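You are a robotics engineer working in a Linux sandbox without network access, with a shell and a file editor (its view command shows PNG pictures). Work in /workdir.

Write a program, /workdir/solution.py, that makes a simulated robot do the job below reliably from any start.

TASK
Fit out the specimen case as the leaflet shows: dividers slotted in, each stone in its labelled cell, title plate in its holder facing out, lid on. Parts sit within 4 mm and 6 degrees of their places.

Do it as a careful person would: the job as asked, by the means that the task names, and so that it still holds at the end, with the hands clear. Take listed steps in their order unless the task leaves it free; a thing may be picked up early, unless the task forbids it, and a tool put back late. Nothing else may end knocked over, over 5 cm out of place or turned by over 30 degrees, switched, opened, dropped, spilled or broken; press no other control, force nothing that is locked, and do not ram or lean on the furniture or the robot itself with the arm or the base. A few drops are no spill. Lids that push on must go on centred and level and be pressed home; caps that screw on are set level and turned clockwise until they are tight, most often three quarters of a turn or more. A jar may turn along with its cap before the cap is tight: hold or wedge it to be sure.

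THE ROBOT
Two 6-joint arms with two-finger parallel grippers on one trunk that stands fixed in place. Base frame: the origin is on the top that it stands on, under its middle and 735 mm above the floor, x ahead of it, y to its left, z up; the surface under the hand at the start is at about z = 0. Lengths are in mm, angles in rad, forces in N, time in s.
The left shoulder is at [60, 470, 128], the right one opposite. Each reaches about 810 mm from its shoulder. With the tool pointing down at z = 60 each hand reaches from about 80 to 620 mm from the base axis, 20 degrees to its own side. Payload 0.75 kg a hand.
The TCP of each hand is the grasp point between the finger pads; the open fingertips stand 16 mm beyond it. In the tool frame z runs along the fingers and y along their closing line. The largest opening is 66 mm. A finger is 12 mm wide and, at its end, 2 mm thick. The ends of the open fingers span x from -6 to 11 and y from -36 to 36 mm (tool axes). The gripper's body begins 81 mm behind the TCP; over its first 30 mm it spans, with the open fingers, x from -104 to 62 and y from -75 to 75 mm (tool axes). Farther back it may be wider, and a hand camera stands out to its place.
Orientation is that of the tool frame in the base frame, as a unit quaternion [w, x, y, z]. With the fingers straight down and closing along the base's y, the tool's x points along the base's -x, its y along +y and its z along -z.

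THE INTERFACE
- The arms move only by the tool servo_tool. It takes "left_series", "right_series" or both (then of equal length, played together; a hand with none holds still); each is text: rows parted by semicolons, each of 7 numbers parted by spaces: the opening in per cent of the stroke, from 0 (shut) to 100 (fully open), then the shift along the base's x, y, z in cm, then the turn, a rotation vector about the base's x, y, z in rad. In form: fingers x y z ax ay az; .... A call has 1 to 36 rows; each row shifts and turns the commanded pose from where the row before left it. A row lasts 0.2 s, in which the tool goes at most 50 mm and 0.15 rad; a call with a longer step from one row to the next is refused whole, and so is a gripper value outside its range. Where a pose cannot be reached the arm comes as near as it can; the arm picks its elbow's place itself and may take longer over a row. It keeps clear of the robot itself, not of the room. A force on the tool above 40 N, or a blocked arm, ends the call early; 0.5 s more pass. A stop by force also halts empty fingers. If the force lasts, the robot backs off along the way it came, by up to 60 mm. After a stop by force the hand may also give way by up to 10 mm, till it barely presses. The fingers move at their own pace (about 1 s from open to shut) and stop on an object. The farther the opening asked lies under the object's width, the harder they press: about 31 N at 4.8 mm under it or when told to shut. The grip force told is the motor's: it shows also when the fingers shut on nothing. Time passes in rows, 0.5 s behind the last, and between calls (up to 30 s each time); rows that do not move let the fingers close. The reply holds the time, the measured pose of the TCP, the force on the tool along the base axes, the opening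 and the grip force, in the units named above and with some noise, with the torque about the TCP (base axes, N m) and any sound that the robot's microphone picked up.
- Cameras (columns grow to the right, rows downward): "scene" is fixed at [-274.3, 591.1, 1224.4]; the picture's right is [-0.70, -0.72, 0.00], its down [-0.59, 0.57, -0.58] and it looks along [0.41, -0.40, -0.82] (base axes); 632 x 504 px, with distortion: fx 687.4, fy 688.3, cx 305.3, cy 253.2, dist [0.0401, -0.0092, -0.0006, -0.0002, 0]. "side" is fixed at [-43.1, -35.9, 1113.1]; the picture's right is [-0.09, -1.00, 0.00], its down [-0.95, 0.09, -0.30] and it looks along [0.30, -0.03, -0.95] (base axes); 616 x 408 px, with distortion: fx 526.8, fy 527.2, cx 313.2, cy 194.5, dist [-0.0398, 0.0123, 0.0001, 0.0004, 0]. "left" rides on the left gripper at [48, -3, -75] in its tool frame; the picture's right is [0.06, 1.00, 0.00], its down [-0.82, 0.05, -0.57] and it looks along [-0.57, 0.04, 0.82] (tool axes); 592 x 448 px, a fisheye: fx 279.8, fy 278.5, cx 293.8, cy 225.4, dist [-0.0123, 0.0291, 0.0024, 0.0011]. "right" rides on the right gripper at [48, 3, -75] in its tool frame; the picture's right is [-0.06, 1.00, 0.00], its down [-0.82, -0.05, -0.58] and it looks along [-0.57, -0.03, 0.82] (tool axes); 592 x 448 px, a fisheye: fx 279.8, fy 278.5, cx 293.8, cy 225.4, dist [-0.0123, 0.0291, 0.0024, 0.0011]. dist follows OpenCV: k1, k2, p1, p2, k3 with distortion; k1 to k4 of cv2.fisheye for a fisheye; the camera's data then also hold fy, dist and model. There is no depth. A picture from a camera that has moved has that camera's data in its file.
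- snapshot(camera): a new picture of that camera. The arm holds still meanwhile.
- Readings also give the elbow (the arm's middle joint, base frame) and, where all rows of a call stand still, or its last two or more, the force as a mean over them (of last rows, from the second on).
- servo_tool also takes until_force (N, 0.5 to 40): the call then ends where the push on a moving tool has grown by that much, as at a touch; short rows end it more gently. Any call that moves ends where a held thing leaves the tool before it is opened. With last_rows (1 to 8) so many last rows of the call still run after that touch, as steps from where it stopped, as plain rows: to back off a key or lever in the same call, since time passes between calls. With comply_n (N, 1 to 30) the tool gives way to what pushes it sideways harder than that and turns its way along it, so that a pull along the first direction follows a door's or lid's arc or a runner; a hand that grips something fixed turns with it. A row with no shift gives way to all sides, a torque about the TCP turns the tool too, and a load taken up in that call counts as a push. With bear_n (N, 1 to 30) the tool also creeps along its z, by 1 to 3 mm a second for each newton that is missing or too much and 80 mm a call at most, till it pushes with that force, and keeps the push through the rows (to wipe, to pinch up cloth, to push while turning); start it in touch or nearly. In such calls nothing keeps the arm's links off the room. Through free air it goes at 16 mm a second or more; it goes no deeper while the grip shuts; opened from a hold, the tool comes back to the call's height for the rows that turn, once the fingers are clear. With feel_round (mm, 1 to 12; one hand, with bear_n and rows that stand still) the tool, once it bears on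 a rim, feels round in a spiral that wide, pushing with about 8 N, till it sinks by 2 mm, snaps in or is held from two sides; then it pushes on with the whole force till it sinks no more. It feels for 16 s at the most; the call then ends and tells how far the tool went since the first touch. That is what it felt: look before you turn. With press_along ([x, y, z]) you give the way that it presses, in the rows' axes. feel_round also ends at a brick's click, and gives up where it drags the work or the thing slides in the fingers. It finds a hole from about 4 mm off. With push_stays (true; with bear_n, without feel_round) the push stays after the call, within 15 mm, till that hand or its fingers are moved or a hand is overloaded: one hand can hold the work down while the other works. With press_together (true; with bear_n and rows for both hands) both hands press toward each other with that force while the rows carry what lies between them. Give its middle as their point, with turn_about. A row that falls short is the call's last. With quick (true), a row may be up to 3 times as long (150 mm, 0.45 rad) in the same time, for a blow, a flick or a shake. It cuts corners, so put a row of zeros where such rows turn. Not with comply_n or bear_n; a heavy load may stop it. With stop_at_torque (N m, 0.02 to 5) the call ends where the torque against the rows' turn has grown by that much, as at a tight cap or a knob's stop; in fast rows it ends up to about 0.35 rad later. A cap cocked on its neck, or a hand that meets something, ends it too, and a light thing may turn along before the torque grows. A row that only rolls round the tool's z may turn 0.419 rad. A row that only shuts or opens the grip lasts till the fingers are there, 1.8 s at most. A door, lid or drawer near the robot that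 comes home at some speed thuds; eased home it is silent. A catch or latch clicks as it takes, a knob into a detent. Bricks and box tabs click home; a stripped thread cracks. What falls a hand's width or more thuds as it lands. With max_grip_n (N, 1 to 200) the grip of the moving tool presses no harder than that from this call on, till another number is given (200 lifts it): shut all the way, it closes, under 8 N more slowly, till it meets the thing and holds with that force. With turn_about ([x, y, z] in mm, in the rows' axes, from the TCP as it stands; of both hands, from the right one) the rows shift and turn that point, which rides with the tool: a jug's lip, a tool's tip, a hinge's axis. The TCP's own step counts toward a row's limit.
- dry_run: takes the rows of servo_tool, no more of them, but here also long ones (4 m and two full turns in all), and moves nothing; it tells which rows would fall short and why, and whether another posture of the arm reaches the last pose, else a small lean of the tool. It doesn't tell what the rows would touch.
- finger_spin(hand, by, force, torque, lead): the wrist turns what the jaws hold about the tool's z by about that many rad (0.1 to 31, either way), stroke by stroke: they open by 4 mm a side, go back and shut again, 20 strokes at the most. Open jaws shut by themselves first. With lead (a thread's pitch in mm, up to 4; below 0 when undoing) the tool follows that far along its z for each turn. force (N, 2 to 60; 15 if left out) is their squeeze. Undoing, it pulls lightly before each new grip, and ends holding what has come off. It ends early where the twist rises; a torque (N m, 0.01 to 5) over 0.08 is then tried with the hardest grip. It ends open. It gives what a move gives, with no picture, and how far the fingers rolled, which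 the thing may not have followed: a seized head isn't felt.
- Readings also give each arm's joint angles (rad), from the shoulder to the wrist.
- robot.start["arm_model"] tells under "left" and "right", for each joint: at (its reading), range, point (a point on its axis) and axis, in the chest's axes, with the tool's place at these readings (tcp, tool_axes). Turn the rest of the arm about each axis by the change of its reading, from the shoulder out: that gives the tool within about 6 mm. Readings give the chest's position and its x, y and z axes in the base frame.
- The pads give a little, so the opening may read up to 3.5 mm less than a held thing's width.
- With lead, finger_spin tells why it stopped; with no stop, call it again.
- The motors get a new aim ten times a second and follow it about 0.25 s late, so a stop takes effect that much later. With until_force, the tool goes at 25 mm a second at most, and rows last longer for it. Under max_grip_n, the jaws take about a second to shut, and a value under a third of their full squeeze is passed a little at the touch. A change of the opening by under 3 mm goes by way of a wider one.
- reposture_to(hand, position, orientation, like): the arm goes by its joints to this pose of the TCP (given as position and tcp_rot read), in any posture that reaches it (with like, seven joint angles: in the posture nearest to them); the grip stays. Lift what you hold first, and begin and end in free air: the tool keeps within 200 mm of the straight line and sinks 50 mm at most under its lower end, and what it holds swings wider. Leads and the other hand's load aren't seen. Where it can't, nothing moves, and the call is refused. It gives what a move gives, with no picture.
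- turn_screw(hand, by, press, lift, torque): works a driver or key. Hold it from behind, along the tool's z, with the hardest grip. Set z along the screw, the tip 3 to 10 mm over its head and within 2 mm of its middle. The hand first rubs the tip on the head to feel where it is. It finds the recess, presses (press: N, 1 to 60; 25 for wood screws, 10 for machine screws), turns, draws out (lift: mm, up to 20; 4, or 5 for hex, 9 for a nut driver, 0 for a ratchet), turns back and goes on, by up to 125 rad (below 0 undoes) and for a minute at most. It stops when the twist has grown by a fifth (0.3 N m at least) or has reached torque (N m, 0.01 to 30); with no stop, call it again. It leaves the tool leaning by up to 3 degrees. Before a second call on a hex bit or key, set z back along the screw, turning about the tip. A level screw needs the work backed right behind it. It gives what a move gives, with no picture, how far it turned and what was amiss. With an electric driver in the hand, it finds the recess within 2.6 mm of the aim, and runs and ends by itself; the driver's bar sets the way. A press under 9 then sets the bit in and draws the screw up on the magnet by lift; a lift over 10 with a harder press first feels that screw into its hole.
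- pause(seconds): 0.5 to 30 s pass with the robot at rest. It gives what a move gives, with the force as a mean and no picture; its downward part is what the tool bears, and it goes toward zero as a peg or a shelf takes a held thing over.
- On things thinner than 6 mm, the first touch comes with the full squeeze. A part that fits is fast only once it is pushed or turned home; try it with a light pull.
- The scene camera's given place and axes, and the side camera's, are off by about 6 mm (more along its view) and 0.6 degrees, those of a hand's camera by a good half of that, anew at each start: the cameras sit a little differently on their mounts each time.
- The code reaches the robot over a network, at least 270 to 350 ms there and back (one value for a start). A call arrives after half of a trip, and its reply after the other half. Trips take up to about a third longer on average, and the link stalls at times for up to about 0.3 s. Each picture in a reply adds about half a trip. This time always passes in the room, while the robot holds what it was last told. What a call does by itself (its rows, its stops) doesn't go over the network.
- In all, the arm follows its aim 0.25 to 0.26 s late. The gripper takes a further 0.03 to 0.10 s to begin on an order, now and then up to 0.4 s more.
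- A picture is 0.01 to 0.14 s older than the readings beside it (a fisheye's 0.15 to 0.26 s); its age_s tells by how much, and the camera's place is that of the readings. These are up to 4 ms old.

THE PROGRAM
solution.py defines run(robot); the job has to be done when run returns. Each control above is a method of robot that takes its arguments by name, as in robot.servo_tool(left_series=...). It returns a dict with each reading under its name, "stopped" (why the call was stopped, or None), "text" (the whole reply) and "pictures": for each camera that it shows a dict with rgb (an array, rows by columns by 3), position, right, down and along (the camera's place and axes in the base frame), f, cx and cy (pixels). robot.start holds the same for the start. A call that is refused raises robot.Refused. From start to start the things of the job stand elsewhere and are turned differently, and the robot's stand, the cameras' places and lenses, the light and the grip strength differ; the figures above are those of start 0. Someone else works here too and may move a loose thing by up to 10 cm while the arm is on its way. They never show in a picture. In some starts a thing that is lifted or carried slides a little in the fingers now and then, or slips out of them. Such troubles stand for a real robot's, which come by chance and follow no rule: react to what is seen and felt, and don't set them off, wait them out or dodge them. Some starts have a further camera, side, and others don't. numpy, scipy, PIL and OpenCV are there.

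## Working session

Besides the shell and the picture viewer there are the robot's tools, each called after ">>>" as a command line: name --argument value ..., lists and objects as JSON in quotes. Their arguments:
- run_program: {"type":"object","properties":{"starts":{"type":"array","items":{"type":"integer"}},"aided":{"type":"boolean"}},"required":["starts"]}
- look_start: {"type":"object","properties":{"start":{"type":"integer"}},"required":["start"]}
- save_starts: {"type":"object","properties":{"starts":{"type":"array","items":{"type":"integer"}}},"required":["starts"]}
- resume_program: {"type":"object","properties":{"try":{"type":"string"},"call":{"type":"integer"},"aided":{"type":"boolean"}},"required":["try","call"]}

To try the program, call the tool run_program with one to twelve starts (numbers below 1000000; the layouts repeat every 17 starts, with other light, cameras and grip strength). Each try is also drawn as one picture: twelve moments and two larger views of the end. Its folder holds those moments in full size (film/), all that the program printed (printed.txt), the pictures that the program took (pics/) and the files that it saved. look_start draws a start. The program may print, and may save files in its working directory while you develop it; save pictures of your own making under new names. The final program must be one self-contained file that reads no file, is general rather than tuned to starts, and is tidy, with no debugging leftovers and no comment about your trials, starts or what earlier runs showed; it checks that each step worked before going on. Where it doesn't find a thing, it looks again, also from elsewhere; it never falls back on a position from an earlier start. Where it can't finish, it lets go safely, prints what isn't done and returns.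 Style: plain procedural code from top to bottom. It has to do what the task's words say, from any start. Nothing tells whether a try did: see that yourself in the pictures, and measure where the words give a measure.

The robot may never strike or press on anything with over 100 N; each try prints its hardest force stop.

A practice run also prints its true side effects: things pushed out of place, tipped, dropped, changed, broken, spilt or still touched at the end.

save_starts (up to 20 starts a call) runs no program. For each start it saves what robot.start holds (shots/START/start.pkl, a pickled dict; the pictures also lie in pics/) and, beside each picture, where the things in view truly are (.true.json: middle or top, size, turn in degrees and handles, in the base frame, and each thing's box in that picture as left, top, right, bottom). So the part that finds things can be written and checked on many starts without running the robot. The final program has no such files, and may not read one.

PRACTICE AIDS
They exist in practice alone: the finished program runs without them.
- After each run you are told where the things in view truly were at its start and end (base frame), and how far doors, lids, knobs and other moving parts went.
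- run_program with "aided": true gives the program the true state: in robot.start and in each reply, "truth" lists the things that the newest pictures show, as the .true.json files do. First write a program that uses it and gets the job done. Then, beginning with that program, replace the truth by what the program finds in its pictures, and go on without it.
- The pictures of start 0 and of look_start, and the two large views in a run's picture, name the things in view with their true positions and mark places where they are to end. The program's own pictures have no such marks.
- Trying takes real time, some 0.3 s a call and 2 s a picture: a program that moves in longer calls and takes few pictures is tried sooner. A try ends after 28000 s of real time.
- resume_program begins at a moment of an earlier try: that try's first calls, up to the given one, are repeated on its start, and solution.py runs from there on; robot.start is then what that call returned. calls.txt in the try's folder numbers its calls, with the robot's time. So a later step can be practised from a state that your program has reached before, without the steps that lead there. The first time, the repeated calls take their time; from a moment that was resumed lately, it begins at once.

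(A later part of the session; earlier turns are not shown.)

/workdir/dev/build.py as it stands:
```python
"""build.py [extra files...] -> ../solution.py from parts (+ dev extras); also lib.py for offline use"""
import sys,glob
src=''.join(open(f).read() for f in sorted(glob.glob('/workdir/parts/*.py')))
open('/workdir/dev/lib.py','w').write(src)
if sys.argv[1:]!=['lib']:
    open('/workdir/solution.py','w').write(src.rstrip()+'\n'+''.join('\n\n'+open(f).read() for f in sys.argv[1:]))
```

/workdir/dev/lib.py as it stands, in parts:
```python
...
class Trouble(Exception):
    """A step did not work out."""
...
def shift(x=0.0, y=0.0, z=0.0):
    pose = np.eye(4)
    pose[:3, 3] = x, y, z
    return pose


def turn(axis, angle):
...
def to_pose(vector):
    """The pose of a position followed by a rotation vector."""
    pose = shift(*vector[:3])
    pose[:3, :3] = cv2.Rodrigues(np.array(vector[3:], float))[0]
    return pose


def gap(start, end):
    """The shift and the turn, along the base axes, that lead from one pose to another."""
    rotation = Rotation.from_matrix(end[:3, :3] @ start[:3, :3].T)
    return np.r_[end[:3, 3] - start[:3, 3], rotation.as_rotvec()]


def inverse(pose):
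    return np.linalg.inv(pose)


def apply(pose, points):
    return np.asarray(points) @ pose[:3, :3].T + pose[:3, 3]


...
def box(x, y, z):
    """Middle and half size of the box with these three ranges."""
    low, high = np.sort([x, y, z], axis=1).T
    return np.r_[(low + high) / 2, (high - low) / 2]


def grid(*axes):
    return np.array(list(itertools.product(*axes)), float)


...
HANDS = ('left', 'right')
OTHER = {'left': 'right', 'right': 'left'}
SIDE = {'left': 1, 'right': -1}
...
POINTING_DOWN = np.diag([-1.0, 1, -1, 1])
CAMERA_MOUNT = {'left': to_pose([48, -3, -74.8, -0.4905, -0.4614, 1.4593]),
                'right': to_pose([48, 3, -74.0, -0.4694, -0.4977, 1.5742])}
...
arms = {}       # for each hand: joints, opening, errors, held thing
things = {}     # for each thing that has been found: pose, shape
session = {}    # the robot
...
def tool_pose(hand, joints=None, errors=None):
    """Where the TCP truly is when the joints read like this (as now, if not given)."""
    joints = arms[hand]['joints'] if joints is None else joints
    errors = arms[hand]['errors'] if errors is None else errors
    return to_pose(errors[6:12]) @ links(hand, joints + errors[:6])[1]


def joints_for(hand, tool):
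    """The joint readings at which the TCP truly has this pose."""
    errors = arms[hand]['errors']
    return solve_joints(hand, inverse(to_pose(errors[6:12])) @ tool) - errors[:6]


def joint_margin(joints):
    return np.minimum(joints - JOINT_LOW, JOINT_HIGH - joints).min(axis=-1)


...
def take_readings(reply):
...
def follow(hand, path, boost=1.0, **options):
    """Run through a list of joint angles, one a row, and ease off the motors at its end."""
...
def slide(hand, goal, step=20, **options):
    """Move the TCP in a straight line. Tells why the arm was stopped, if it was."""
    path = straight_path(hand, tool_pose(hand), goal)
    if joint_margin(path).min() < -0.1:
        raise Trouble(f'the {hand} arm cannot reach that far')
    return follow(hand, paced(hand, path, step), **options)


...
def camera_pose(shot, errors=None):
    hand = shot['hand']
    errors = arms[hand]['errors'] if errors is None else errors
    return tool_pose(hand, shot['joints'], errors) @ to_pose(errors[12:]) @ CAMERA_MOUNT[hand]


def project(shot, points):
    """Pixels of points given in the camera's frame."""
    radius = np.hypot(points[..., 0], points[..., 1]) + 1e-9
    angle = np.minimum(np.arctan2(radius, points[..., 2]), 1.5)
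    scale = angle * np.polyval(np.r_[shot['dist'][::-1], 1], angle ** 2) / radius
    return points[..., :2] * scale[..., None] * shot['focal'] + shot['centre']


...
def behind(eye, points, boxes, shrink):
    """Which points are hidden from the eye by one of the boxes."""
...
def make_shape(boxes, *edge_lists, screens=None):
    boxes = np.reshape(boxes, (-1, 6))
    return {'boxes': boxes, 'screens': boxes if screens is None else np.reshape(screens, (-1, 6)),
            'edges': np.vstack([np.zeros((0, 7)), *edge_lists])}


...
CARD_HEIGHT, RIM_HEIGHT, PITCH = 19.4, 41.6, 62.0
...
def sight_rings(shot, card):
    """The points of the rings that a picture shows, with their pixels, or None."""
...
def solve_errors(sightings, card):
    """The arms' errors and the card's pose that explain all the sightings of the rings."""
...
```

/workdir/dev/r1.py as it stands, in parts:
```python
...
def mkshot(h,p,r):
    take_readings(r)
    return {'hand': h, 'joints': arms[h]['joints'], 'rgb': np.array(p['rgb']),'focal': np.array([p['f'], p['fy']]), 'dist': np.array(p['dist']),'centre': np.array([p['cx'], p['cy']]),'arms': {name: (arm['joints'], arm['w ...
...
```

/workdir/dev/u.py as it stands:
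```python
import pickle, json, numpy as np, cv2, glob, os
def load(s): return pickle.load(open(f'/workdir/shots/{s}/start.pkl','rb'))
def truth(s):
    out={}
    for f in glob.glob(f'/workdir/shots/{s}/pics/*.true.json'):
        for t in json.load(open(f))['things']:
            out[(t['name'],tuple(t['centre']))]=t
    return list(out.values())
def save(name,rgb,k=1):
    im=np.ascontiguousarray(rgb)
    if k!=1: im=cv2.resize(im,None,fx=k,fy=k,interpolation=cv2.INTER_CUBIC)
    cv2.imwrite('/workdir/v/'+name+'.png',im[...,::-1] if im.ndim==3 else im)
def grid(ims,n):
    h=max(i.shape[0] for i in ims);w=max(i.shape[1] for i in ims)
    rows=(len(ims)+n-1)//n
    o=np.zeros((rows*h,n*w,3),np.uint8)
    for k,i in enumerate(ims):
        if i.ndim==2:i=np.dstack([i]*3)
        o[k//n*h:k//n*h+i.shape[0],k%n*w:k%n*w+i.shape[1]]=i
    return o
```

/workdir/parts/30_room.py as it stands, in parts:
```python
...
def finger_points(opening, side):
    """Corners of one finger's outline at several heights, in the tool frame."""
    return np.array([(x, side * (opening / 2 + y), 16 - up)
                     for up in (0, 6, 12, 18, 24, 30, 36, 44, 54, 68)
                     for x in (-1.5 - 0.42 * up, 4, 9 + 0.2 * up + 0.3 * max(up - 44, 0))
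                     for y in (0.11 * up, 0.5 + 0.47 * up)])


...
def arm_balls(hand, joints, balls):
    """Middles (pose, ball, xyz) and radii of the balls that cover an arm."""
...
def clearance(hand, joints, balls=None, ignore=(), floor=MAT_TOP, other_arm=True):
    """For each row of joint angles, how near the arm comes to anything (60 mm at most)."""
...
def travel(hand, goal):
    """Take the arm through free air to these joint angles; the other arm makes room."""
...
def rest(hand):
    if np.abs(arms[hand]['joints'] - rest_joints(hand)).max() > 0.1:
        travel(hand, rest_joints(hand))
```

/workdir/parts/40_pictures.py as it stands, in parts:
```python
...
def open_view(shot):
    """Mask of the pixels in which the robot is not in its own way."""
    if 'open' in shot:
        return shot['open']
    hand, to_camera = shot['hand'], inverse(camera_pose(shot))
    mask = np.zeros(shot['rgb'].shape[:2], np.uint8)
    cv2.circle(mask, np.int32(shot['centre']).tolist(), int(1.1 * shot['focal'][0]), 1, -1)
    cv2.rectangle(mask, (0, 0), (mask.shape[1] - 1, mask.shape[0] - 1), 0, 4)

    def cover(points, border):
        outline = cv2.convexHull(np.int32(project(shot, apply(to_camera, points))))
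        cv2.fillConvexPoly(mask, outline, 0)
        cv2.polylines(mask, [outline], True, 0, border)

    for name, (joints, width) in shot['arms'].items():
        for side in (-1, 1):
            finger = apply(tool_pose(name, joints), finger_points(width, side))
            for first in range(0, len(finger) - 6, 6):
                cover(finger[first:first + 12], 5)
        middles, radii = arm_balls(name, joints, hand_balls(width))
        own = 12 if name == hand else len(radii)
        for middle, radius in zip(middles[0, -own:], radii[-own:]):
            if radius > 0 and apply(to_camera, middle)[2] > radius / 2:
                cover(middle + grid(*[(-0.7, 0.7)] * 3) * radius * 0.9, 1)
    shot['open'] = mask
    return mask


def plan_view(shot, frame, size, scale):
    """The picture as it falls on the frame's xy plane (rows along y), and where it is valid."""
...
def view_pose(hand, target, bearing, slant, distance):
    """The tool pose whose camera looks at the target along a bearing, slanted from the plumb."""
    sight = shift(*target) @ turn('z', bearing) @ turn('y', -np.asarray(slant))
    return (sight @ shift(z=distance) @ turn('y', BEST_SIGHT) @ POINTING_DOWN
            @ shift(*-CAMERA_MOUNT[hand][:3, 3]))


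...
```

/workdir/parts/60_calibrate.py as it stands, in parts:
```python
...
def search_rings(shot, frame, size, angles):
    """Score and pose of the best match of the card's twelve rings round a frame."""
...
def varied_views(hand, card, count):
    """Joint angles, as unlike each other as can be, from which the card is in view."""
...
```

View /workdir/v/a.png

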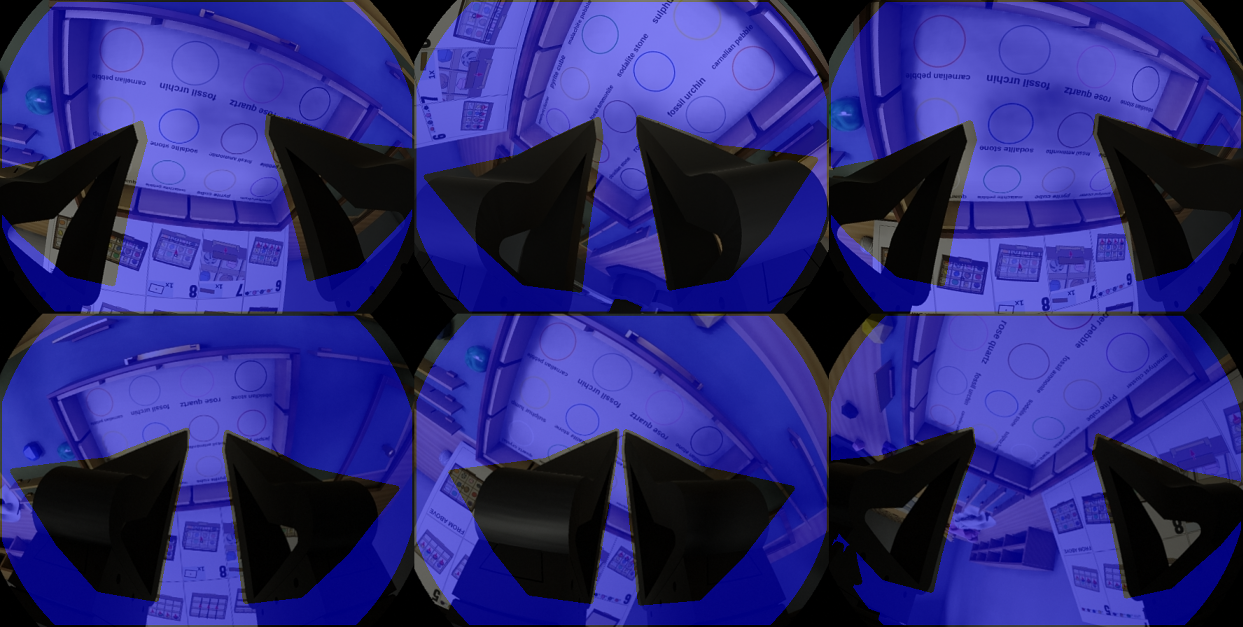

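```bash
cd /workdir/dev; cat > r3.py <<'EOF'
from r1 import *
ims=[]
for s in (0,1,8):
    for h in HANDS: arms[h]['errors']=np.zeros(18)
    L=pickle.load(open(f'../runs/005_start{s}/log.pkl','rb'))
    S=[mkshot(e['c'],e['pic'],e['r']) for e in L if e['kind']=='pic']
    card=shift(395,{0:0,1:50,8:-50}[s],CARD_HEIGHT)
    G=[sight_rings(x,card) for x in S[::2]];err,card,m=solve_errors([g for g in G if g],card)
    pickle.dump((err,card),open(f'cal{s}.pkl','wb'))
    for h in HANDS:
        print(s,h,err[h][:6]*1e3,err[h][12:]*[1,1,1,1e3,1e3,1e3])
        X=[x for x in S if x['hand']==h and x['arms'][h][1]>65]
        im=np.max([x['rgb'] for x in X],0);im=(255*(im/255.)**.6).astype(np.uint8);k=3
        im=cv2.resize(im,None,fx=k,fy=k,interpolation=cv2.INTER_CUBIC)
        for col,M in (((255,0,0),np.eye(4)),((0,255,0),to_pose(err[h][12:]))):
            for sd in (-1,1):
                P=[(-30,sd*41.7,-53),(-.7,sd*33,16),(8.4,sd*33,16),(19,sd*39.2,-37.6),(8.4,sd*33,16),(12.5,sd*42.4,-4),(18.5,sd*56.6,-34)]
                P=np.vstack([np.linspace(a,b,10) for a,b in zip(P,P[1:])])
                uv=project(X[0],apply(inverse(M@CAMERA_MOUNT[h]),P))
                cv2.polylines(im,[np.int32((uv+.5)*k)],False,col,1,cv2.LINE_AA)
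        ims.append(im[150*k:260*k,130*k:460*k])
u.save('a',u.grid(ims,2),.85)
EOF
python r3.py
```

```text
0 left [  9.46   4.27  -9.36 -28.16 -10.69 -13.81] [ 0.51 -0.05 -1.76  1.98 -8.89 -0.14]
0 right [-3.78  2.68 -4.81 -3.05 -9.89  0.6 ] [-3.66  1.43  6.05 -5.31  0.23  0.01]
1 left [ 11.3    5.37  -1.39 -22.86   4.81  -6.87] [-3.02 -3.61 -1.21 -2.19  0.77 -0.07]
1 right [ 1.92  4.71 -4.83 -3.33 -5.48 40.39] [ 2.9  -2.93 -3.47  6.02  0.77  0.31]
8 left [ -7.83  -8.17  10.17  33.92  20.85 -13.85] [-2.43  4.09 -0.42 -9.21 -2.05 -0.14]
8 right [-20.24  -3.41   4.68  60.39  20.13 -55.07] [-1.52 -0.04  0.74 -1.65 -2.73 -0.36]
```

View /workdir/v/a.png

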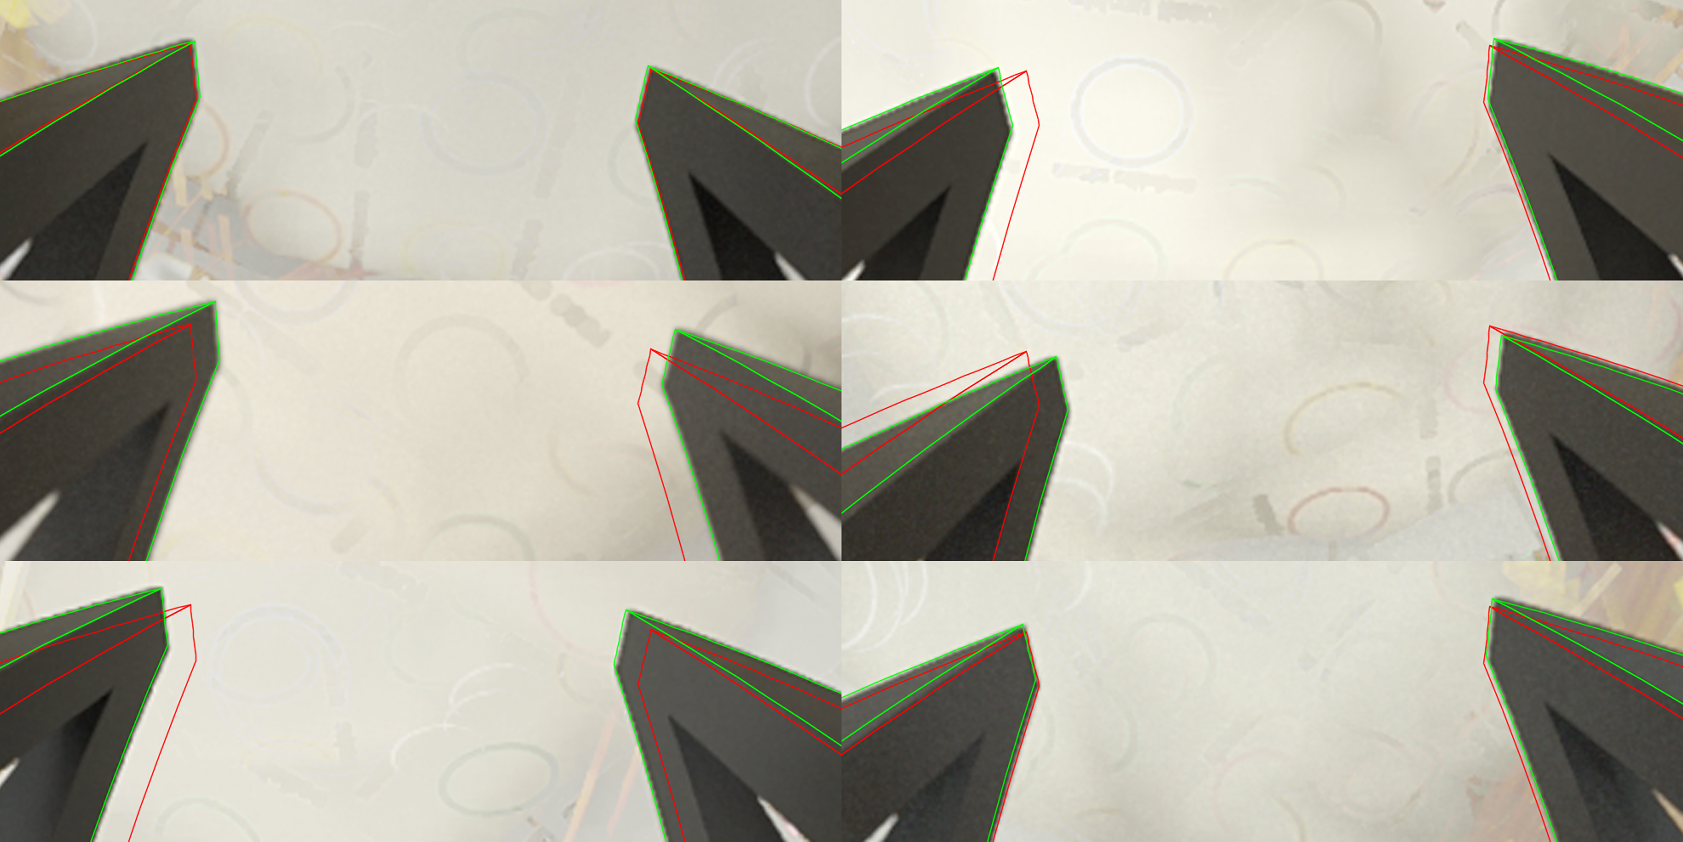

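```bash
cd /workdir; df -h . | tail -1; du -sh runs/*; ls runs/005_start0 runs/005_start0/pics | head -24; head -5 runs/005_start0/calls.txt; python - <<'EOF'
import pickle,cv2,numpy as np,glob
L=pickle.load(open('runs/005_start0/log.pkl','rb'));E=[e for e in L if e['kind']=='pic']
f=sorted(glob.glob('runs/005_start0/pics/*right.png'));print(f[:3]);print(np.abs(cv2.imread(f[1])[...,::-1].astype(int)-E[0]['pic']['rgb']).max())
import sys;sys.path.insert(0,'dev');import u
for s in range(17):
    r=u.load(s);print(s,r['left_position'],r['right_position'],r['left_tcp_rot'],r['right_tcp_rot'])
EOF
```

```text
/dev/vda        252G  1.9G   80G   3% /
1.6M	runs/002_start3
12M	runs/003_start0
49M	runs/004_start0
72M	runs/005_start0
74M	runs/005_start1
73M	runs/005_start8
runs/005_start0:
calls.txt
film
film.png
log.pkl
pics
printed.txt
solution.py

runs/005_start0/pics:
000_left.json
000_left.png
000_right.json
000_right.png
000_scene.json
000_scene.png
000_side.json
000_side.png
005_right.json
005_right.png
007_right.json
007_right.png
009_right.json
009_right.png
1 2.3 s reposture_to
2 3.9 s reposture_to
3 8.7 s servo_tool
4 9.0 s snapshot
5 10.6 s servo_tool
['runs/005_start0/pics/000_right.png', 'runs/005_start0/pics/005_right.png', 'runs/005_start0/pics/007_right.png']
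0
0 [345.5, 70.3, 225.5] [339.6, -243.0, 228.0] [-0.007, 0.004, 1.0, 0.01] [-0.009, -0.003, 1.0, -0.006]
1 [309.9, 170.7, 227.9] [339.3, -92.4, 249.3] [-0.007, 0.002, 1.0, 0.008] [-0.007, -0.005, 1.0, -0.009]
2 [331.7, 123.2, 269.9] [308.4, -170.7, 250.1] [-0.007, 0.002, 1.0, 0.009] [-0.007, -0.003, 1.0, -0.008]
3 [287.7, 18.0, 226.8] [365.2, -356.0, 261.9] [-0.005, 0.004, 1.0, 0.01] [-0.008, -0.001, 1.0, -0.004]
4 [280.9, 68.7, 275.2] [280.6, -215.4, 287.2] [-0.005, 0.003, 1.0, 0.01] [-0.007, -0.003, 1.0, -0.008]
5 [329.1, 127.0, 226.5] [363.5, -203.3, 227.9] [-0.008, 0.003, 1.0, 0.009] [-0.008, -0.003, 1.0, -0.006]
6 [341.1, 242.1, 253.9] [281.8, -55.3, 264.7] [-0.008, 0.001, 1.0, 0.005] [-0.005, -0.004, 1.0, -0.01]
7 [303.3, 182.5, 263.6] [324.4, -138.4, 257.5] [-0.007, 0.002, 1.0, 0.008] [-0.007, -0.003, 1.0, -0.008]
8 [287.1, 20.6, 225.3] [342.7, -341.8, 270.0] [-0.006, 0.004, 1.0, 0.011] [-0.008, -0.001, 1.0, -0.004]
9 [333.7, 117.3, 260.0] [331.3, -117.9, 227.1] [-0.007, 0.002, 1.0, 0.009] [-0.007, -0.005, 1.0, -0.008]
10 [309.1, 172.7, 273.1] [337.5, -99.2, 225.9] [-0.005, 0.001, 1.0, 0.008] [-0.008, -0.005, 1.0, -0.009]
11 [332.4, 119.2, 227.1] [333.1, -114.1, 226.3] [-0.007, 0.003, 1.0, 0.008] [-0.006, -0.004, 1.0, -0.01]
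12 [272.8, 96.3, 277.7] [310.7, -169.0, 227.5] [-0.005, 0.003, 1.0, 0.01] [-0.006, -0.003, 1.0, -0.008]
13 [346.1, 68.1, 225.5] [338.1, -245.9, 256.3] [-0.007, 0.004, 1.0, 0.01] [-0.008, -0.002, 1.0, -0.006]
14 [327.0, 134.1, 262.0] [316.8, -155.1, 227.6] [-0.007, 0.003, 1.0, 0.008] [-0.007, -0.003, 1.0, -0.008]
15 [338.7, 100.7, 247.8] [362.9, -205.5, 227.6] [-0.007, 0.003, 1.0, 0.01] [-0.008, -0.003, 1.0, -0.007]
16 [331.8, 122.4, 272.6] [297.2, -191.6, 291.9] [-0.007, 0.003, 1.0, 0.009] [-0.006, -0.001, 1.0, -0.008]
```

```bash
cd /workdir/dev; python - <<'EOF'
import numpy as np
d=np.load('cov.npz');V,C,P=d['V'],d['C'],d['P']
def sc(c): return (1-np.exp(-c*.9)).mean(-1)
ix=lambda v:np.abs(C-v).sum(1).argmin()
fixed=[ix([320,-80,0,0]),ix([260,-260,0,0]),ix([260,-440,135,0])]
rng=np.random.default_rng(0)
for n in (4,5):
  best=(0,)
  for t in range(6):
    S=fixed+list(rng.integers(len(V),size=n))
    for it in range(5):
        for i in range(3,3+n):
            c=V[S].sum(0)-V[S[i]];o=[s for j,s in enumerate(S) if j!=i]
            far=np.linalg.norm(C[:,None,:2]-C[o,:2],axis=2).min(1)>100
            S[i]=(sc(c+V)*far).argmax()
    if sc(V[S].sum(0))>best[0]: best=(sc(V[S].sum(0)),S)
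  c=V[best[1]].sum(0);print(n,best[0],(c<.5).mean(),(c<1.3).mean());print(np.array(C)[best[1]].astype(int).tolist());print(P[c<.5][:,:2].astype(int).tolist())
EOF
```

```text
4 0.8033957123638195 0.021505376344086023 0.18572825024437928
[[320, -80, 0, 15], [260, -260, 0, 0], [260, -440, 135, 0], [560, -500, 90, 0], [140, -80, 0, 0], [500, -380, 315, 15], [380, -200, 90, 0]]
[[20, -120], [20, -100], [20, -80], [200, 40], [200, 60], [220, 40], [220, 60], [240, 40], [240, 60], [540, 20], [660, -420], [680, -440], [680, -420], [680, -400], [700, -440], [700, -420], [700, -400], [700, -380], [720, -440], [720, -420], [720, -400], [720, -380]]
5 0.8387847319039629 0.011730205278592375 0.14760508308895406
[[320, -80, 0, 15], [260, -260, 0, 0], [260, -440, 135, 0], [560, -500, 90, 0], [500, -380, 315, 15], [140, -80, 0, 0], [380, -200, 135, 15], [440, -500, 90, 0]]
[[20, -120], [20, -100], [20, -80], [660, -420], [680, -420], [680, -400], [700, -420], [700, -400], [700, -380], [720, -420], [720, -400], [720, -380]]
```

```bash
cd /workdir/parts; python - <<'EOF'
s=open('30_room.py').read()
s=s.replace("""for up in (0, 6, 12, 18, 24, 30, 36, 44, 54, 68)
                     for x in (-1.5 - 0.42 * up, 4, 9 + 0.2 * up + 0.3 * max(up - 44, 0))""","""for up in (0, 6, 12, 18, 24, 30, 36, 44, 52, 61, 74)
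                     for x in (-1.5 - 0.42 * up, 4, 9 + 0.2 * up if up < 60 else 31)""")
open('30_room.py','w').write(s)
s=open('40_pictures.py').read()
s=s.replace("""        middles, radii = arm_balls(name""","""            cover(apply(tool_pose(name, joints),
                        grid((-35, 30), side * (width / 2 + np.array([8, 36])), (-50, -74))), 5)
        middles, radii = arm_balls(name""")
open('40_pictures.py','w').write(s)
EOF
cat >> 60_calibrate.py <<'EOF'
# Places for the camera in a look over the table: x, distance from the middle, bearing inward.
SURVEY = ((150, 110, 0), (320, 80, 0), (260, 280, 0), (490, 400, -30), (560, 500, 90),
          (400, 250, 100), (260, 440, 135), (260, 170, 135))


def survey(hand, height=320):
    shots = []
    for x, y, bearing in SURVEY:
        eye = x, y * SIDE[hand], height
        joints = joints_for(hand, view_pose(hand, eye, -np.radians(bearing) * SIDE[hand], 0.1, 0))
        if joint_margin(joints) > 0 and clearance(hand, joints, other_arm=False)[0] > 20:
            travel(hand, joints)
            shots.append(photograph(hand))
    return shots


def calibrate(shots):
    """Find the card in the survey, view it from all sides and learn the arms' errors."""
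    table = shift(400, 0, CARD_HEIGHT)
    facing = sorted(shots, key=lambda shot: -plan_view(shot, table, (300, 400), 10)[1].sum())
    card = max((search_rings(shot, table, (600, 700), np.radians(range(-180, 180, 4)))
                for shot in facing[:3]), key=lambda found: found[0])[1]
    card[2, 3] = CARD_HEIGHT
    sightings = []
    for hand in HANDS:
        rest(OTHER[hand])
        for joints in varied_views(hand, card, 8):
            travel(hand, joints)
            shots.append(photograph(hand))
            sightings.append(sight_rings(shots[-1], card))
    sightings = [seen for seen in sightings + [sight_rings(shot, card) for shot in facing[:4]] if seen]
    errors, card, miss = solve_errors(sightings, card)
    counts = [sum(seen['shot']['hand'] == hand for seen in sightings) for hand in HANDS]
    print('calibration', counts, miss)
    if min(counts) < 5 or miss > 0.5:
        raise Trouble('the rings on the card of the case were not seen well enough')
    for hand in HANDS:
        arms[hand]['errors'] = errors[hand]
    for shot in shots:
        shot.pop('open', None)
    return card


EOF
cd ../dev; cat > devlog.py <<'EOF'
# ---- development wrapper ----
import pickle as _pk, copy as _cp, time as _tm, traceback as _tb
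np.set_printoptions(suppress=True, linewidth=200, precision=2)
LOG = dict(calls=[], shots=[], marks=[], notes=[])
class _Proxy:
    def __init__(s, r): s._r = r; s.start = r.start; s.Refused = r.Refused
    def __getattr__(s, n):
        f = getattr(s._r, n)
        def call(**k):
            r = f(**k)
            LOG['calls'].append((n, k, {a: b for a, b in r.items() if a != 'pictures'}))
            if r.get('stopped'): print('   [%d] stopped: %s' % (_n(), r['stopped']))
            t = r.get('text', '')
            for line in t.splitlines():
                if any(w in line.lower() for w in ('reach', 'sound', 'heard', 'thud', 'click')): print('   [%d] %s' % (_n(), line[:200]))
            return r
        return call
_BASE = [0]
def _n(): return _BASE[0] + len(LOG['calls'])
def _state(): return _cp.deepcopy(dict(arms=arms, things={k: {a: b for a, b in v.items() if a != 'shots'} for k, v in things.items()}, session={k: v for k, v in session.items() if k not in ('robot', 'shots')}))
def mark(name): LOG['marks'].append((name, _n(), _state())); print('== [%d] %s  (cpu %.0f)' % (_n(), name, _tm.process_time())); _dump()
def _dump(): _pk.dump(LOG, open('log.pkl', 'wb'))
_photo = photograph
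def photograph(hand):
    s = _photo(hand); s['call'] = _n()
    LOG['shots'].append(({k: v for k, v in s.items() if k != 'rgb'}, _state()))
    return s
_run = run
def run(robot):
    LOG['start'] = {a: b for a, b in robot.start.items() if a != 'pictures'}
    try: _run(_Proxy(robot))
    except Exception: print(_tb.format_exc())
    finally: mark('end')
EOF
cat > x1.py <<'EOF'
def run(robot):
    session['robot'] = robot
    for hand in HANDS: arms[hand] = dict(errors=np.zeros(18), held=None, opening=66)
    take_readings(robot.start)
    things['leaflet'] = dict(pose=np.eye(4), shape=make_shape([box((495,700),(-260,260),(0,310))], screens=[]))
    things['low'] = dict(pose=np.eye(4), shape=make_shape([box((0,700),(-600,600),(0,50))], screens=[]))
    shots = []
    for hand in HANDS:
        rest(OTHER[hand]); shots += survey(hand)
    mark('survey')
    card = calibrate(shots); session['card'] = card; mark('calibrated')
    rng = np.random.default_rng(int(robot.start['left_position'][0]*10))
    hand = 'right'
    for k in range(3):
        while True:
            T = shift(rng.uniform(200,420), rng.uniform(-400,0), 130) @ turn('z', rng.uniform(-1,1.5)) @ turn('y', rng.uniform(-.5,.2)) @ POINTING_DOWN
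            if joint_margin(joints_for(hand,T))>.1 and clearance(hand,joints_for(hand,T))[0]>20: break
        e = lambda T: gap(tool_pose(hand), T) * [1,1,1,1e3,1e3,1e3]
        travel(hand, joints_for(hand, T)); E=[e(T)]
        for i in range(3): follow(hand, [joints_for(hand, T)], boost=.85); E.append(e(T))
        T = shift(z=-40) @ T; slide(hand, T, 10); E.append(e(T))
        follow(hand, [joints_for(hand, T)], boost=.85); E.append(e(T))
        LOG['notes'].append(np.array(E))
EOF
python build.py x1.py devlog.py; python -c "
import sys;sys.path.insert(0,'/workdir');import solution"
```

```text
(no output)
```

>>> run_program --starts '[0,3]' --aided true

```text
start 0: the program ran to its end; ended at 86 s after 35 calls; force stops 0; side effects: none; picture: runs/006_start0/film.png
truly, at the start (base frame, mm): specimen case middle [397.0, 0.0, 35.0], turned -90.0 degrees; short divider middle [520.0, -300.0, 22.0], turned -90.0 degrees; short divider middle [480.0, -300.0, 22.0], turned -90.0 degrees; short divider middle [440.0, -300.0, 22.0], turned -90.0 degrees; long divider middle [250.0, 295.0, 22.0], turned -90.0 degrees; long divider middle [305.0, 295.0, 22.0], turned -90.0 degrees; amethyst cluster middle [227.0, -268.0, 23.0], turned -27.0 degrees; pyrite cube middle [429.0, -516.0, 13.0], turned -108.0 degrees; malachite pebble middle [393.0, -181.0, 20.0], turned 89.0 degrees; quartz crystal middle [171.0, -3.0, 10.0], turned -170.0 degrees; jasper pebble middle [296.0, -396.0, 21.0], turned -148.0 degrees; fossil ammonite middle [242.0, -517.0, 8.0], turned -178.0 degrees; sodalite stone middle [378.0, -260.0, 22.0], turned -168.0 degrees; sulphur lump middle [235.0, 1.0, 22.0], turned -3.0 degrees; obsidian stone middle [130.0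, -205.0, 11.0], turned -28.0 degrees; rose quartz middle [115.0, -344.0, 13.0], turned 49.0 degrees
truly, at the end (base frame, mm): specimen case middle [397.0, 0.0, 35.0], turned -90.0 degrees; short divider middle [520.0, -300.0, 22.0], turned -90.0 degrees; short divider middle [480.0, -300.0, 22.0], turned -90.0 degrees; short divider middle [440.0, -300.0, 22.0], turned -90.0 degrees; long divider middle [250.0, 295.0, 22.0], turned -90.0 degrees; long divider middle [305.0, 295.0, 22.0], turned -90.0 degrees; amethyst cluster middle [227.0, -268.0, 23.0], turned -27.0 degrees; pyrite cube middle [429.0, -516.0, 13.0], turned -108.0 degrees; malachite pebble middle [393.0, -181.0, 20.0], turned 89.0 degrees; quartz crystal middle [171.0, -3.0, 10.0], turned -170.0 degrees; jasper pebble middle [296.0, -396.0, 21.0], turned -148.0 degrees; fossil ammonite middle [242.0, -517.0, 8.0], turned -178.0 degrees; sodalite stone middle [378.0, -260.0, 22.0], turned -168.0 degrees; sulphur lump middle [235.0, 1.0, 22.0], turned -3.0 degrees; obsidian stone middle [130.0, -205.0, 11.0], turned -28.0 degrees; rose quartz middle [115.0, -344.0, 13.0], turned 49.0 degrees
== [34] survey  (cpu 1)
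calibration [2, 2] 0.06246362846968431
Traceback (most recent call last):
  File "solution.py", line 839, in run
    try: _run(_Proxy(robot))
         ~~~~^^^^^^^^^^^^^^^
  File "solution.py", line 794, in run
    card = calibrate(shots); session['card'] = card; mark('calibrated')
  File "solution.py", line 776, in calibrate
    raise Trouble('the rings on the card of the case were not seen well enough')
<run_path>.Trouble: the rings on the card of the case were not seen well enough

== [35] end  (cpu 4)

start 3: the program ran to its end; ended at 86 s after 35 calls; force stops 0; side effects: none; picture: runs/006_start3/film.png
truly, at the start (base frame, mm): specimen case middle [402.0, -115.0, 35.0], turned -4.0 degrees; short divider middle [520.0, -350.0, 22.0], turned -90.0 degrees; short divider middle [480.0, -350.0, 22.0], turned -90.0 degrees; short divider middle [440.0, -350.0, 22.0], turned -90.0 degrees; long divider middle [250.0, 245.0, 22.0], turned -90.0 degrees; long divider middle [305.0, 245.0, 22.0], turned -90.0 degrees; amethyst cluster middle [179.0, -185.0, 14.0], turned -31.0 degrees; pyrite cube middle [207.0, -448.0, 17.0], turned -119.0 degrees; malachite pebble middle [150.0, -114.0, 11.0], turned -108.0 degrees; quartz crystal middle [164.0, 49.0, 10.0], turned -40.0 degrees; jasper pebble middle [389.0, -412.0, 21.0], turned -149.0 degrees; fossil ammonite middle [214.0, -380.0, 15.0], turned -111.0 degrees; sodalite stone middle [159.0, -334.0, 13.0], turned -92.0 degrees; sulphur lump middle [579.0, -376.0, 13.0], turned -62.0 degrees; obsidian stone middle [366.0, -539.0, 11.0], turned 165.0 degrees; rose quartz middle [392.0, -266.0, 22.0], turned 72.0 degrees
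truly, at the end (base frame, mm): specimen case middle [402.0, -115.0, 35.0], turned -4.0 degrees; short divider middle [520.0, -350.0, 22.0], turned -90.0 degrees; short divider middle [480.0, -350.0, 22.0], turned -90.0 degrees; short divider middle [440.0, -350.0, 22.0], turned -90.0 degrees; long divider middle [250.0, 245.0, 22.0], turned -90.0 degrees; long divider middle [305.0, 245.0, 22.0], turned -90.0 degrees; amethyst cluster middle [179.0, -185.0, 14.0], turned -31.0 degrees; pyrite cube middle [207.0, -448.0, 17.0], turned -119.0 degrees; malachite pebble middle [150.0, -114.0, 11.0], turned -108.0 degrees; quartz crystal middle [164.0, 49.0, 10.0], turned -40.0 degrees; jasper pebble middle [389.0, -412.0, 21.0], turned -149.0 degrees; fossil ammonite middle [214.0, -380.0, 15.0], turned -111.0 degrees; sodalite stone middle [159.0, -334.0, 13.0], turned -92.0 degrees; sulphur lump middle [579.0, -376.0, 13.0], turned -62.0 degrees; obsidian stone middle [366.0, -539.0, 11.0], turned 165.0 degrees; rose quartz middle [392.0, -266.0, 22.0], turned 72.0 degrees
== [34] survey  (cpu 1)
calibration [1, 2] 0.06887628717952891
Traceback (most recent call last):
  File "solution.py", line 839, in run
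    try: _run(_Proxy(robot))
         ~~~~^^^^^^^^^^^^^^^
  File "solution.py", line 794, in run
    card = calibrate(shots); session['card'] = card; mark('calibrated')
  File "solution.py", line 776, in calibrate
    raise Trouble('the rings on the card of the case were not seen well enough')
<run_path>.Trouble: the rings on the card of the case were not seen well enough

== [35] end  (cpu 4)
```

```bash
cd /workdir/dev; cat > rl.py <<'EOF'
"""offline access to a run's log"""
import pickle,glob,os,copy,time,json,numpy as np,cv2,u,lib
from lib import *
np.set_printoptions(suppress=True,linewidth=220,precision=2)
def rundir(r,s=None): return sorted(glob.glob(f'/workdir/runs/{r:03d}_start{"*" if s is None else s}'))[0]
def runs(*rs): return [d for r in rs for d in sorted(glob.glob(f'/workdir/runs/{r:03d}_start*'),key=lambda d:int(d.split('start')[-1]))]
def load(d): 
    L=pickle.load(open(d+'/log.pkl','rb'));L['dir']=d;return L
def restore(st):
    st=copy.deepcopy(st)
    for k,v in (('arms',arms),('things',things),('session',session)): v.clear();v.update(st[k])
def getshot(L,i):
    s=dict(L['shots'][i][0]);s.pop('open',None);s['rgb']=cv2.imread(f"{L['dir']}/pics/{s['call']+1:03d}_{s['hand']}.png")[...,::-1].copy();return s
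def shot_at(L,call): return [i for i,(s,_) in enumerate(L['shots']) if s['call']==call][0]
def at(L,name): restore([m for m in L['marks'] if m[0]==name][0][2])
def draw(shot,items,k=1,gam=.7):
    im=(255*(shot['rgb']/255.)**gam).astype(np.uint8)
    if k!=1: im=cv2.resize(im,None,fx=k,fy=k,interpolation=cv2.INTER_CUBIC)
    cam=camera_pose(shot)
    for shape,pose,col in items:
        e=shape['edges'];ok=~behind(apply(inverse(pose),cam[:3,3]),e[:,:3],shape['screens'],.3)
        for a,b in zip(*[(project(shot,apply(inverse(cam)@pose,e[ok,:3]+s*e[ok,3:6]*.7))+.5)*k-.5 for s in (-1,1)]):
            cv2.line(im,np.int32(a*16).tolist(),np.int32(b*16).tolist(),col,1,cv2.LINE_AA,4)
    return im
def rel(a,b): return gap(np.eye(4),inverse(a)@b)*[1,1,1,57.3,57.3,57.3]
def vec(T): return rel(np.eye(4),T)
EOF
sed -i 's/box((0,700),(-600,600),(0,50))/box((200,700),(-600,600),(0,45))/' x1.py; python build.py x1.py devlog.py; cat > r4.py <<'EOF'
from rl import *
for d in runs(6):
    L=load(d);at(L,'end');print(len(L['shots']));things.pop('low')
    for card in (shift(400,0,19),shift(400,-115,19),shift(350,90,19)):
      for h in HANDS:
        V=varied_views(h,card,8);print(h,len(V),np.ptp(V,axis=0))
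u.save('a',u.grid([getshot(L,i)['rgb'] for i in range(8,16)],4),.8)
EOF
python r4.py
```

```text
16
left 8 [0.54 0.7  0.99 0.8  0.85 5.28]
right 8 [0.54 0.7  1.   0.8  0.85 5.28]
left 8 [0.36 0.38 0.58 0.62 0.48 5.28]
right 8 [0.61 0.86 1.31 0.94 1.1  5.04]
left 8 [0.67 0.83 1.2  0.99 1.1  5.52]
right 8 [0.52 0.51 0.73 0.83 0.6  5.53]
16
left 8 [0.54 0.7  0.99 0.8  0.85 5.28]
right 8 [0.54 0.7  1.   0.8  0.85 5.28]
left 8 [0.36 0.38 0.58 0.62 0.48 5.28]
right 8 [0.61 0.86 1.31 0.94 1.1  5.04]
left 8 [0.67 0.83 1.2  0.99 1.1  5.52]
right 8 [0.52 0.51 0.73 0.83 0.6  5.53][ WARN:0@0.435] global loadsave.cpp:275 findDecoder imread_('/workdir/runs/006_start3/pics/021_right.png'): can't open/read file: check file path/integrity
Traceback (most recent call last):
  File "/workdir/dev/r4.py", line 7, in <module>
    u.save('a',u.grid([getshot(L,i)['rgb'] for i in range(8,16)],4),.8)
                       ~~~~~~~^^^^^
  File "/workdir/dev/rl.py", line 13, in getshot
    s=dict(L['shots'][i][0]);s.pop('open',None);s['rgb']=cv2.imread(f"{L['dir']}/pics/{s['call']+1:03d}_{s['hand']}.png")[...,::-1].copy();return s
                                                         ~~~~~~~~~~~~~~~~~~~~~~~~~~~~~~~~~~~~~~~~~~~~~~~~~~~~~~~~~~~~~~~~^^^^^^^^^^
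TypeError: 'NoneType' object is not subscriptable
```

View /workdir/v/a.png

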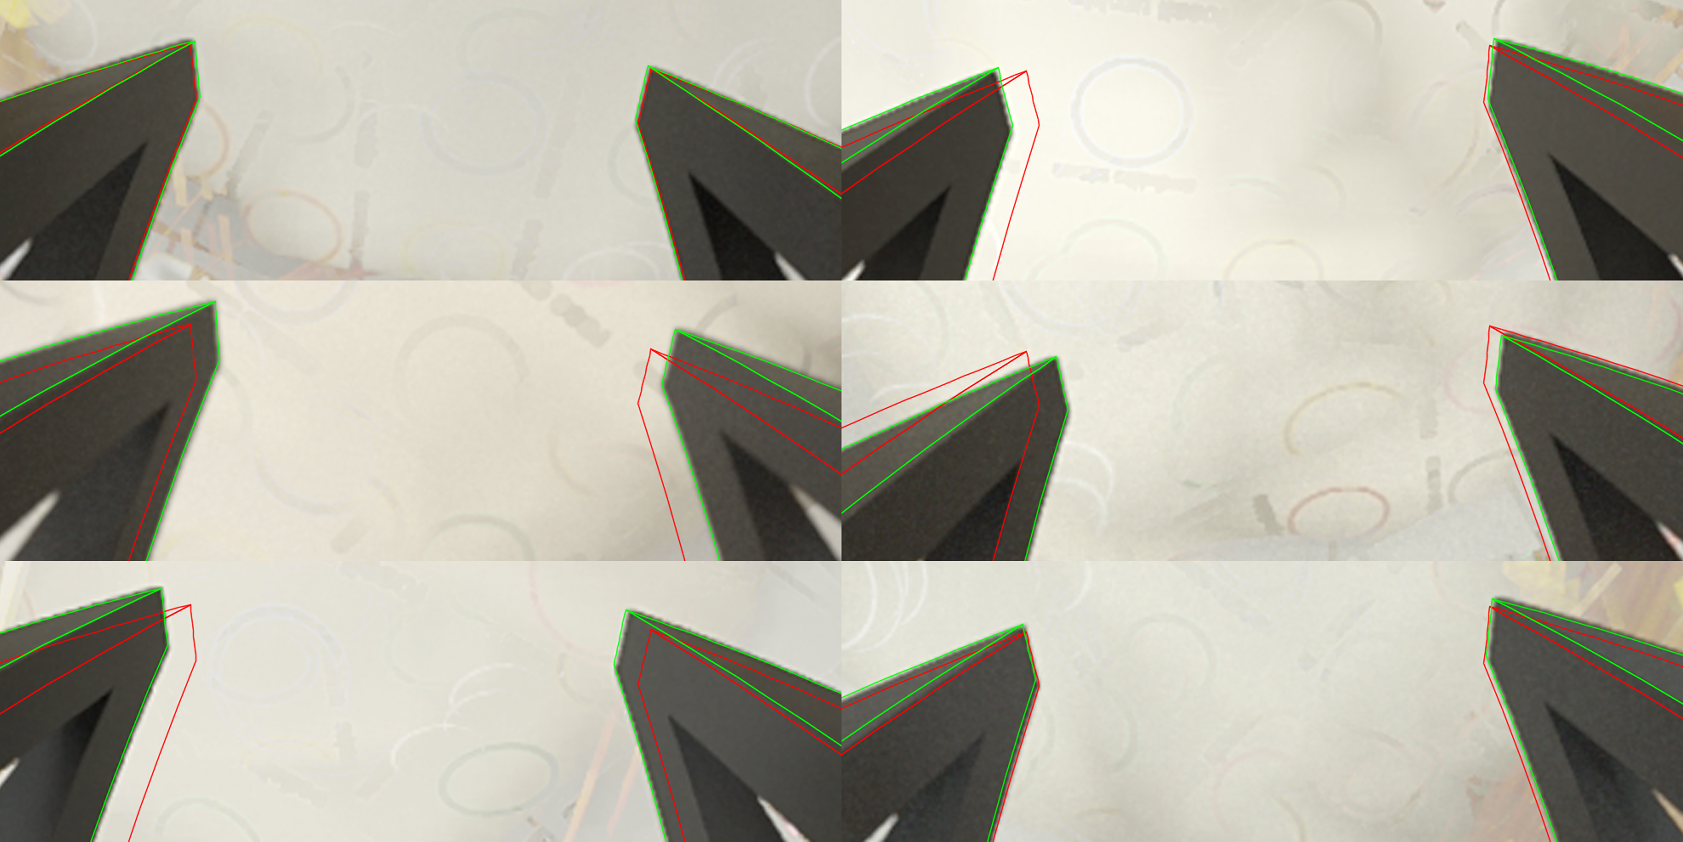

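```bash
cd /workdir; ls runs/006_start3/pics | grep png | tr '\n' ' '; grep snapshot runs/006_start3/calls.txt | head -3; cd dev; python -c "
from rl import *
L=load(runs(6)[1]);print([s['call'] for s,_ in L['shots']])"
```

```text
000_left.png 000_right.png 000_scene.png 000_side.png 004_left.png 006_left.png 009_left.png 011_left.png 014_left.png 016_left.png 019_left.png 022_left.png 026_right.png 029_right.png 031_right.png 034_right.png 037_right.png 040_right.png 042_right.png 045_right.png 3 5.6 s snapshot
5 9.3 s snapshot
7 12.9 s snapshot
[3, 5, 7, 9, 11, 13, 15, 17, 20, 22, 24, 26, 28, 30, 32, 34]
```

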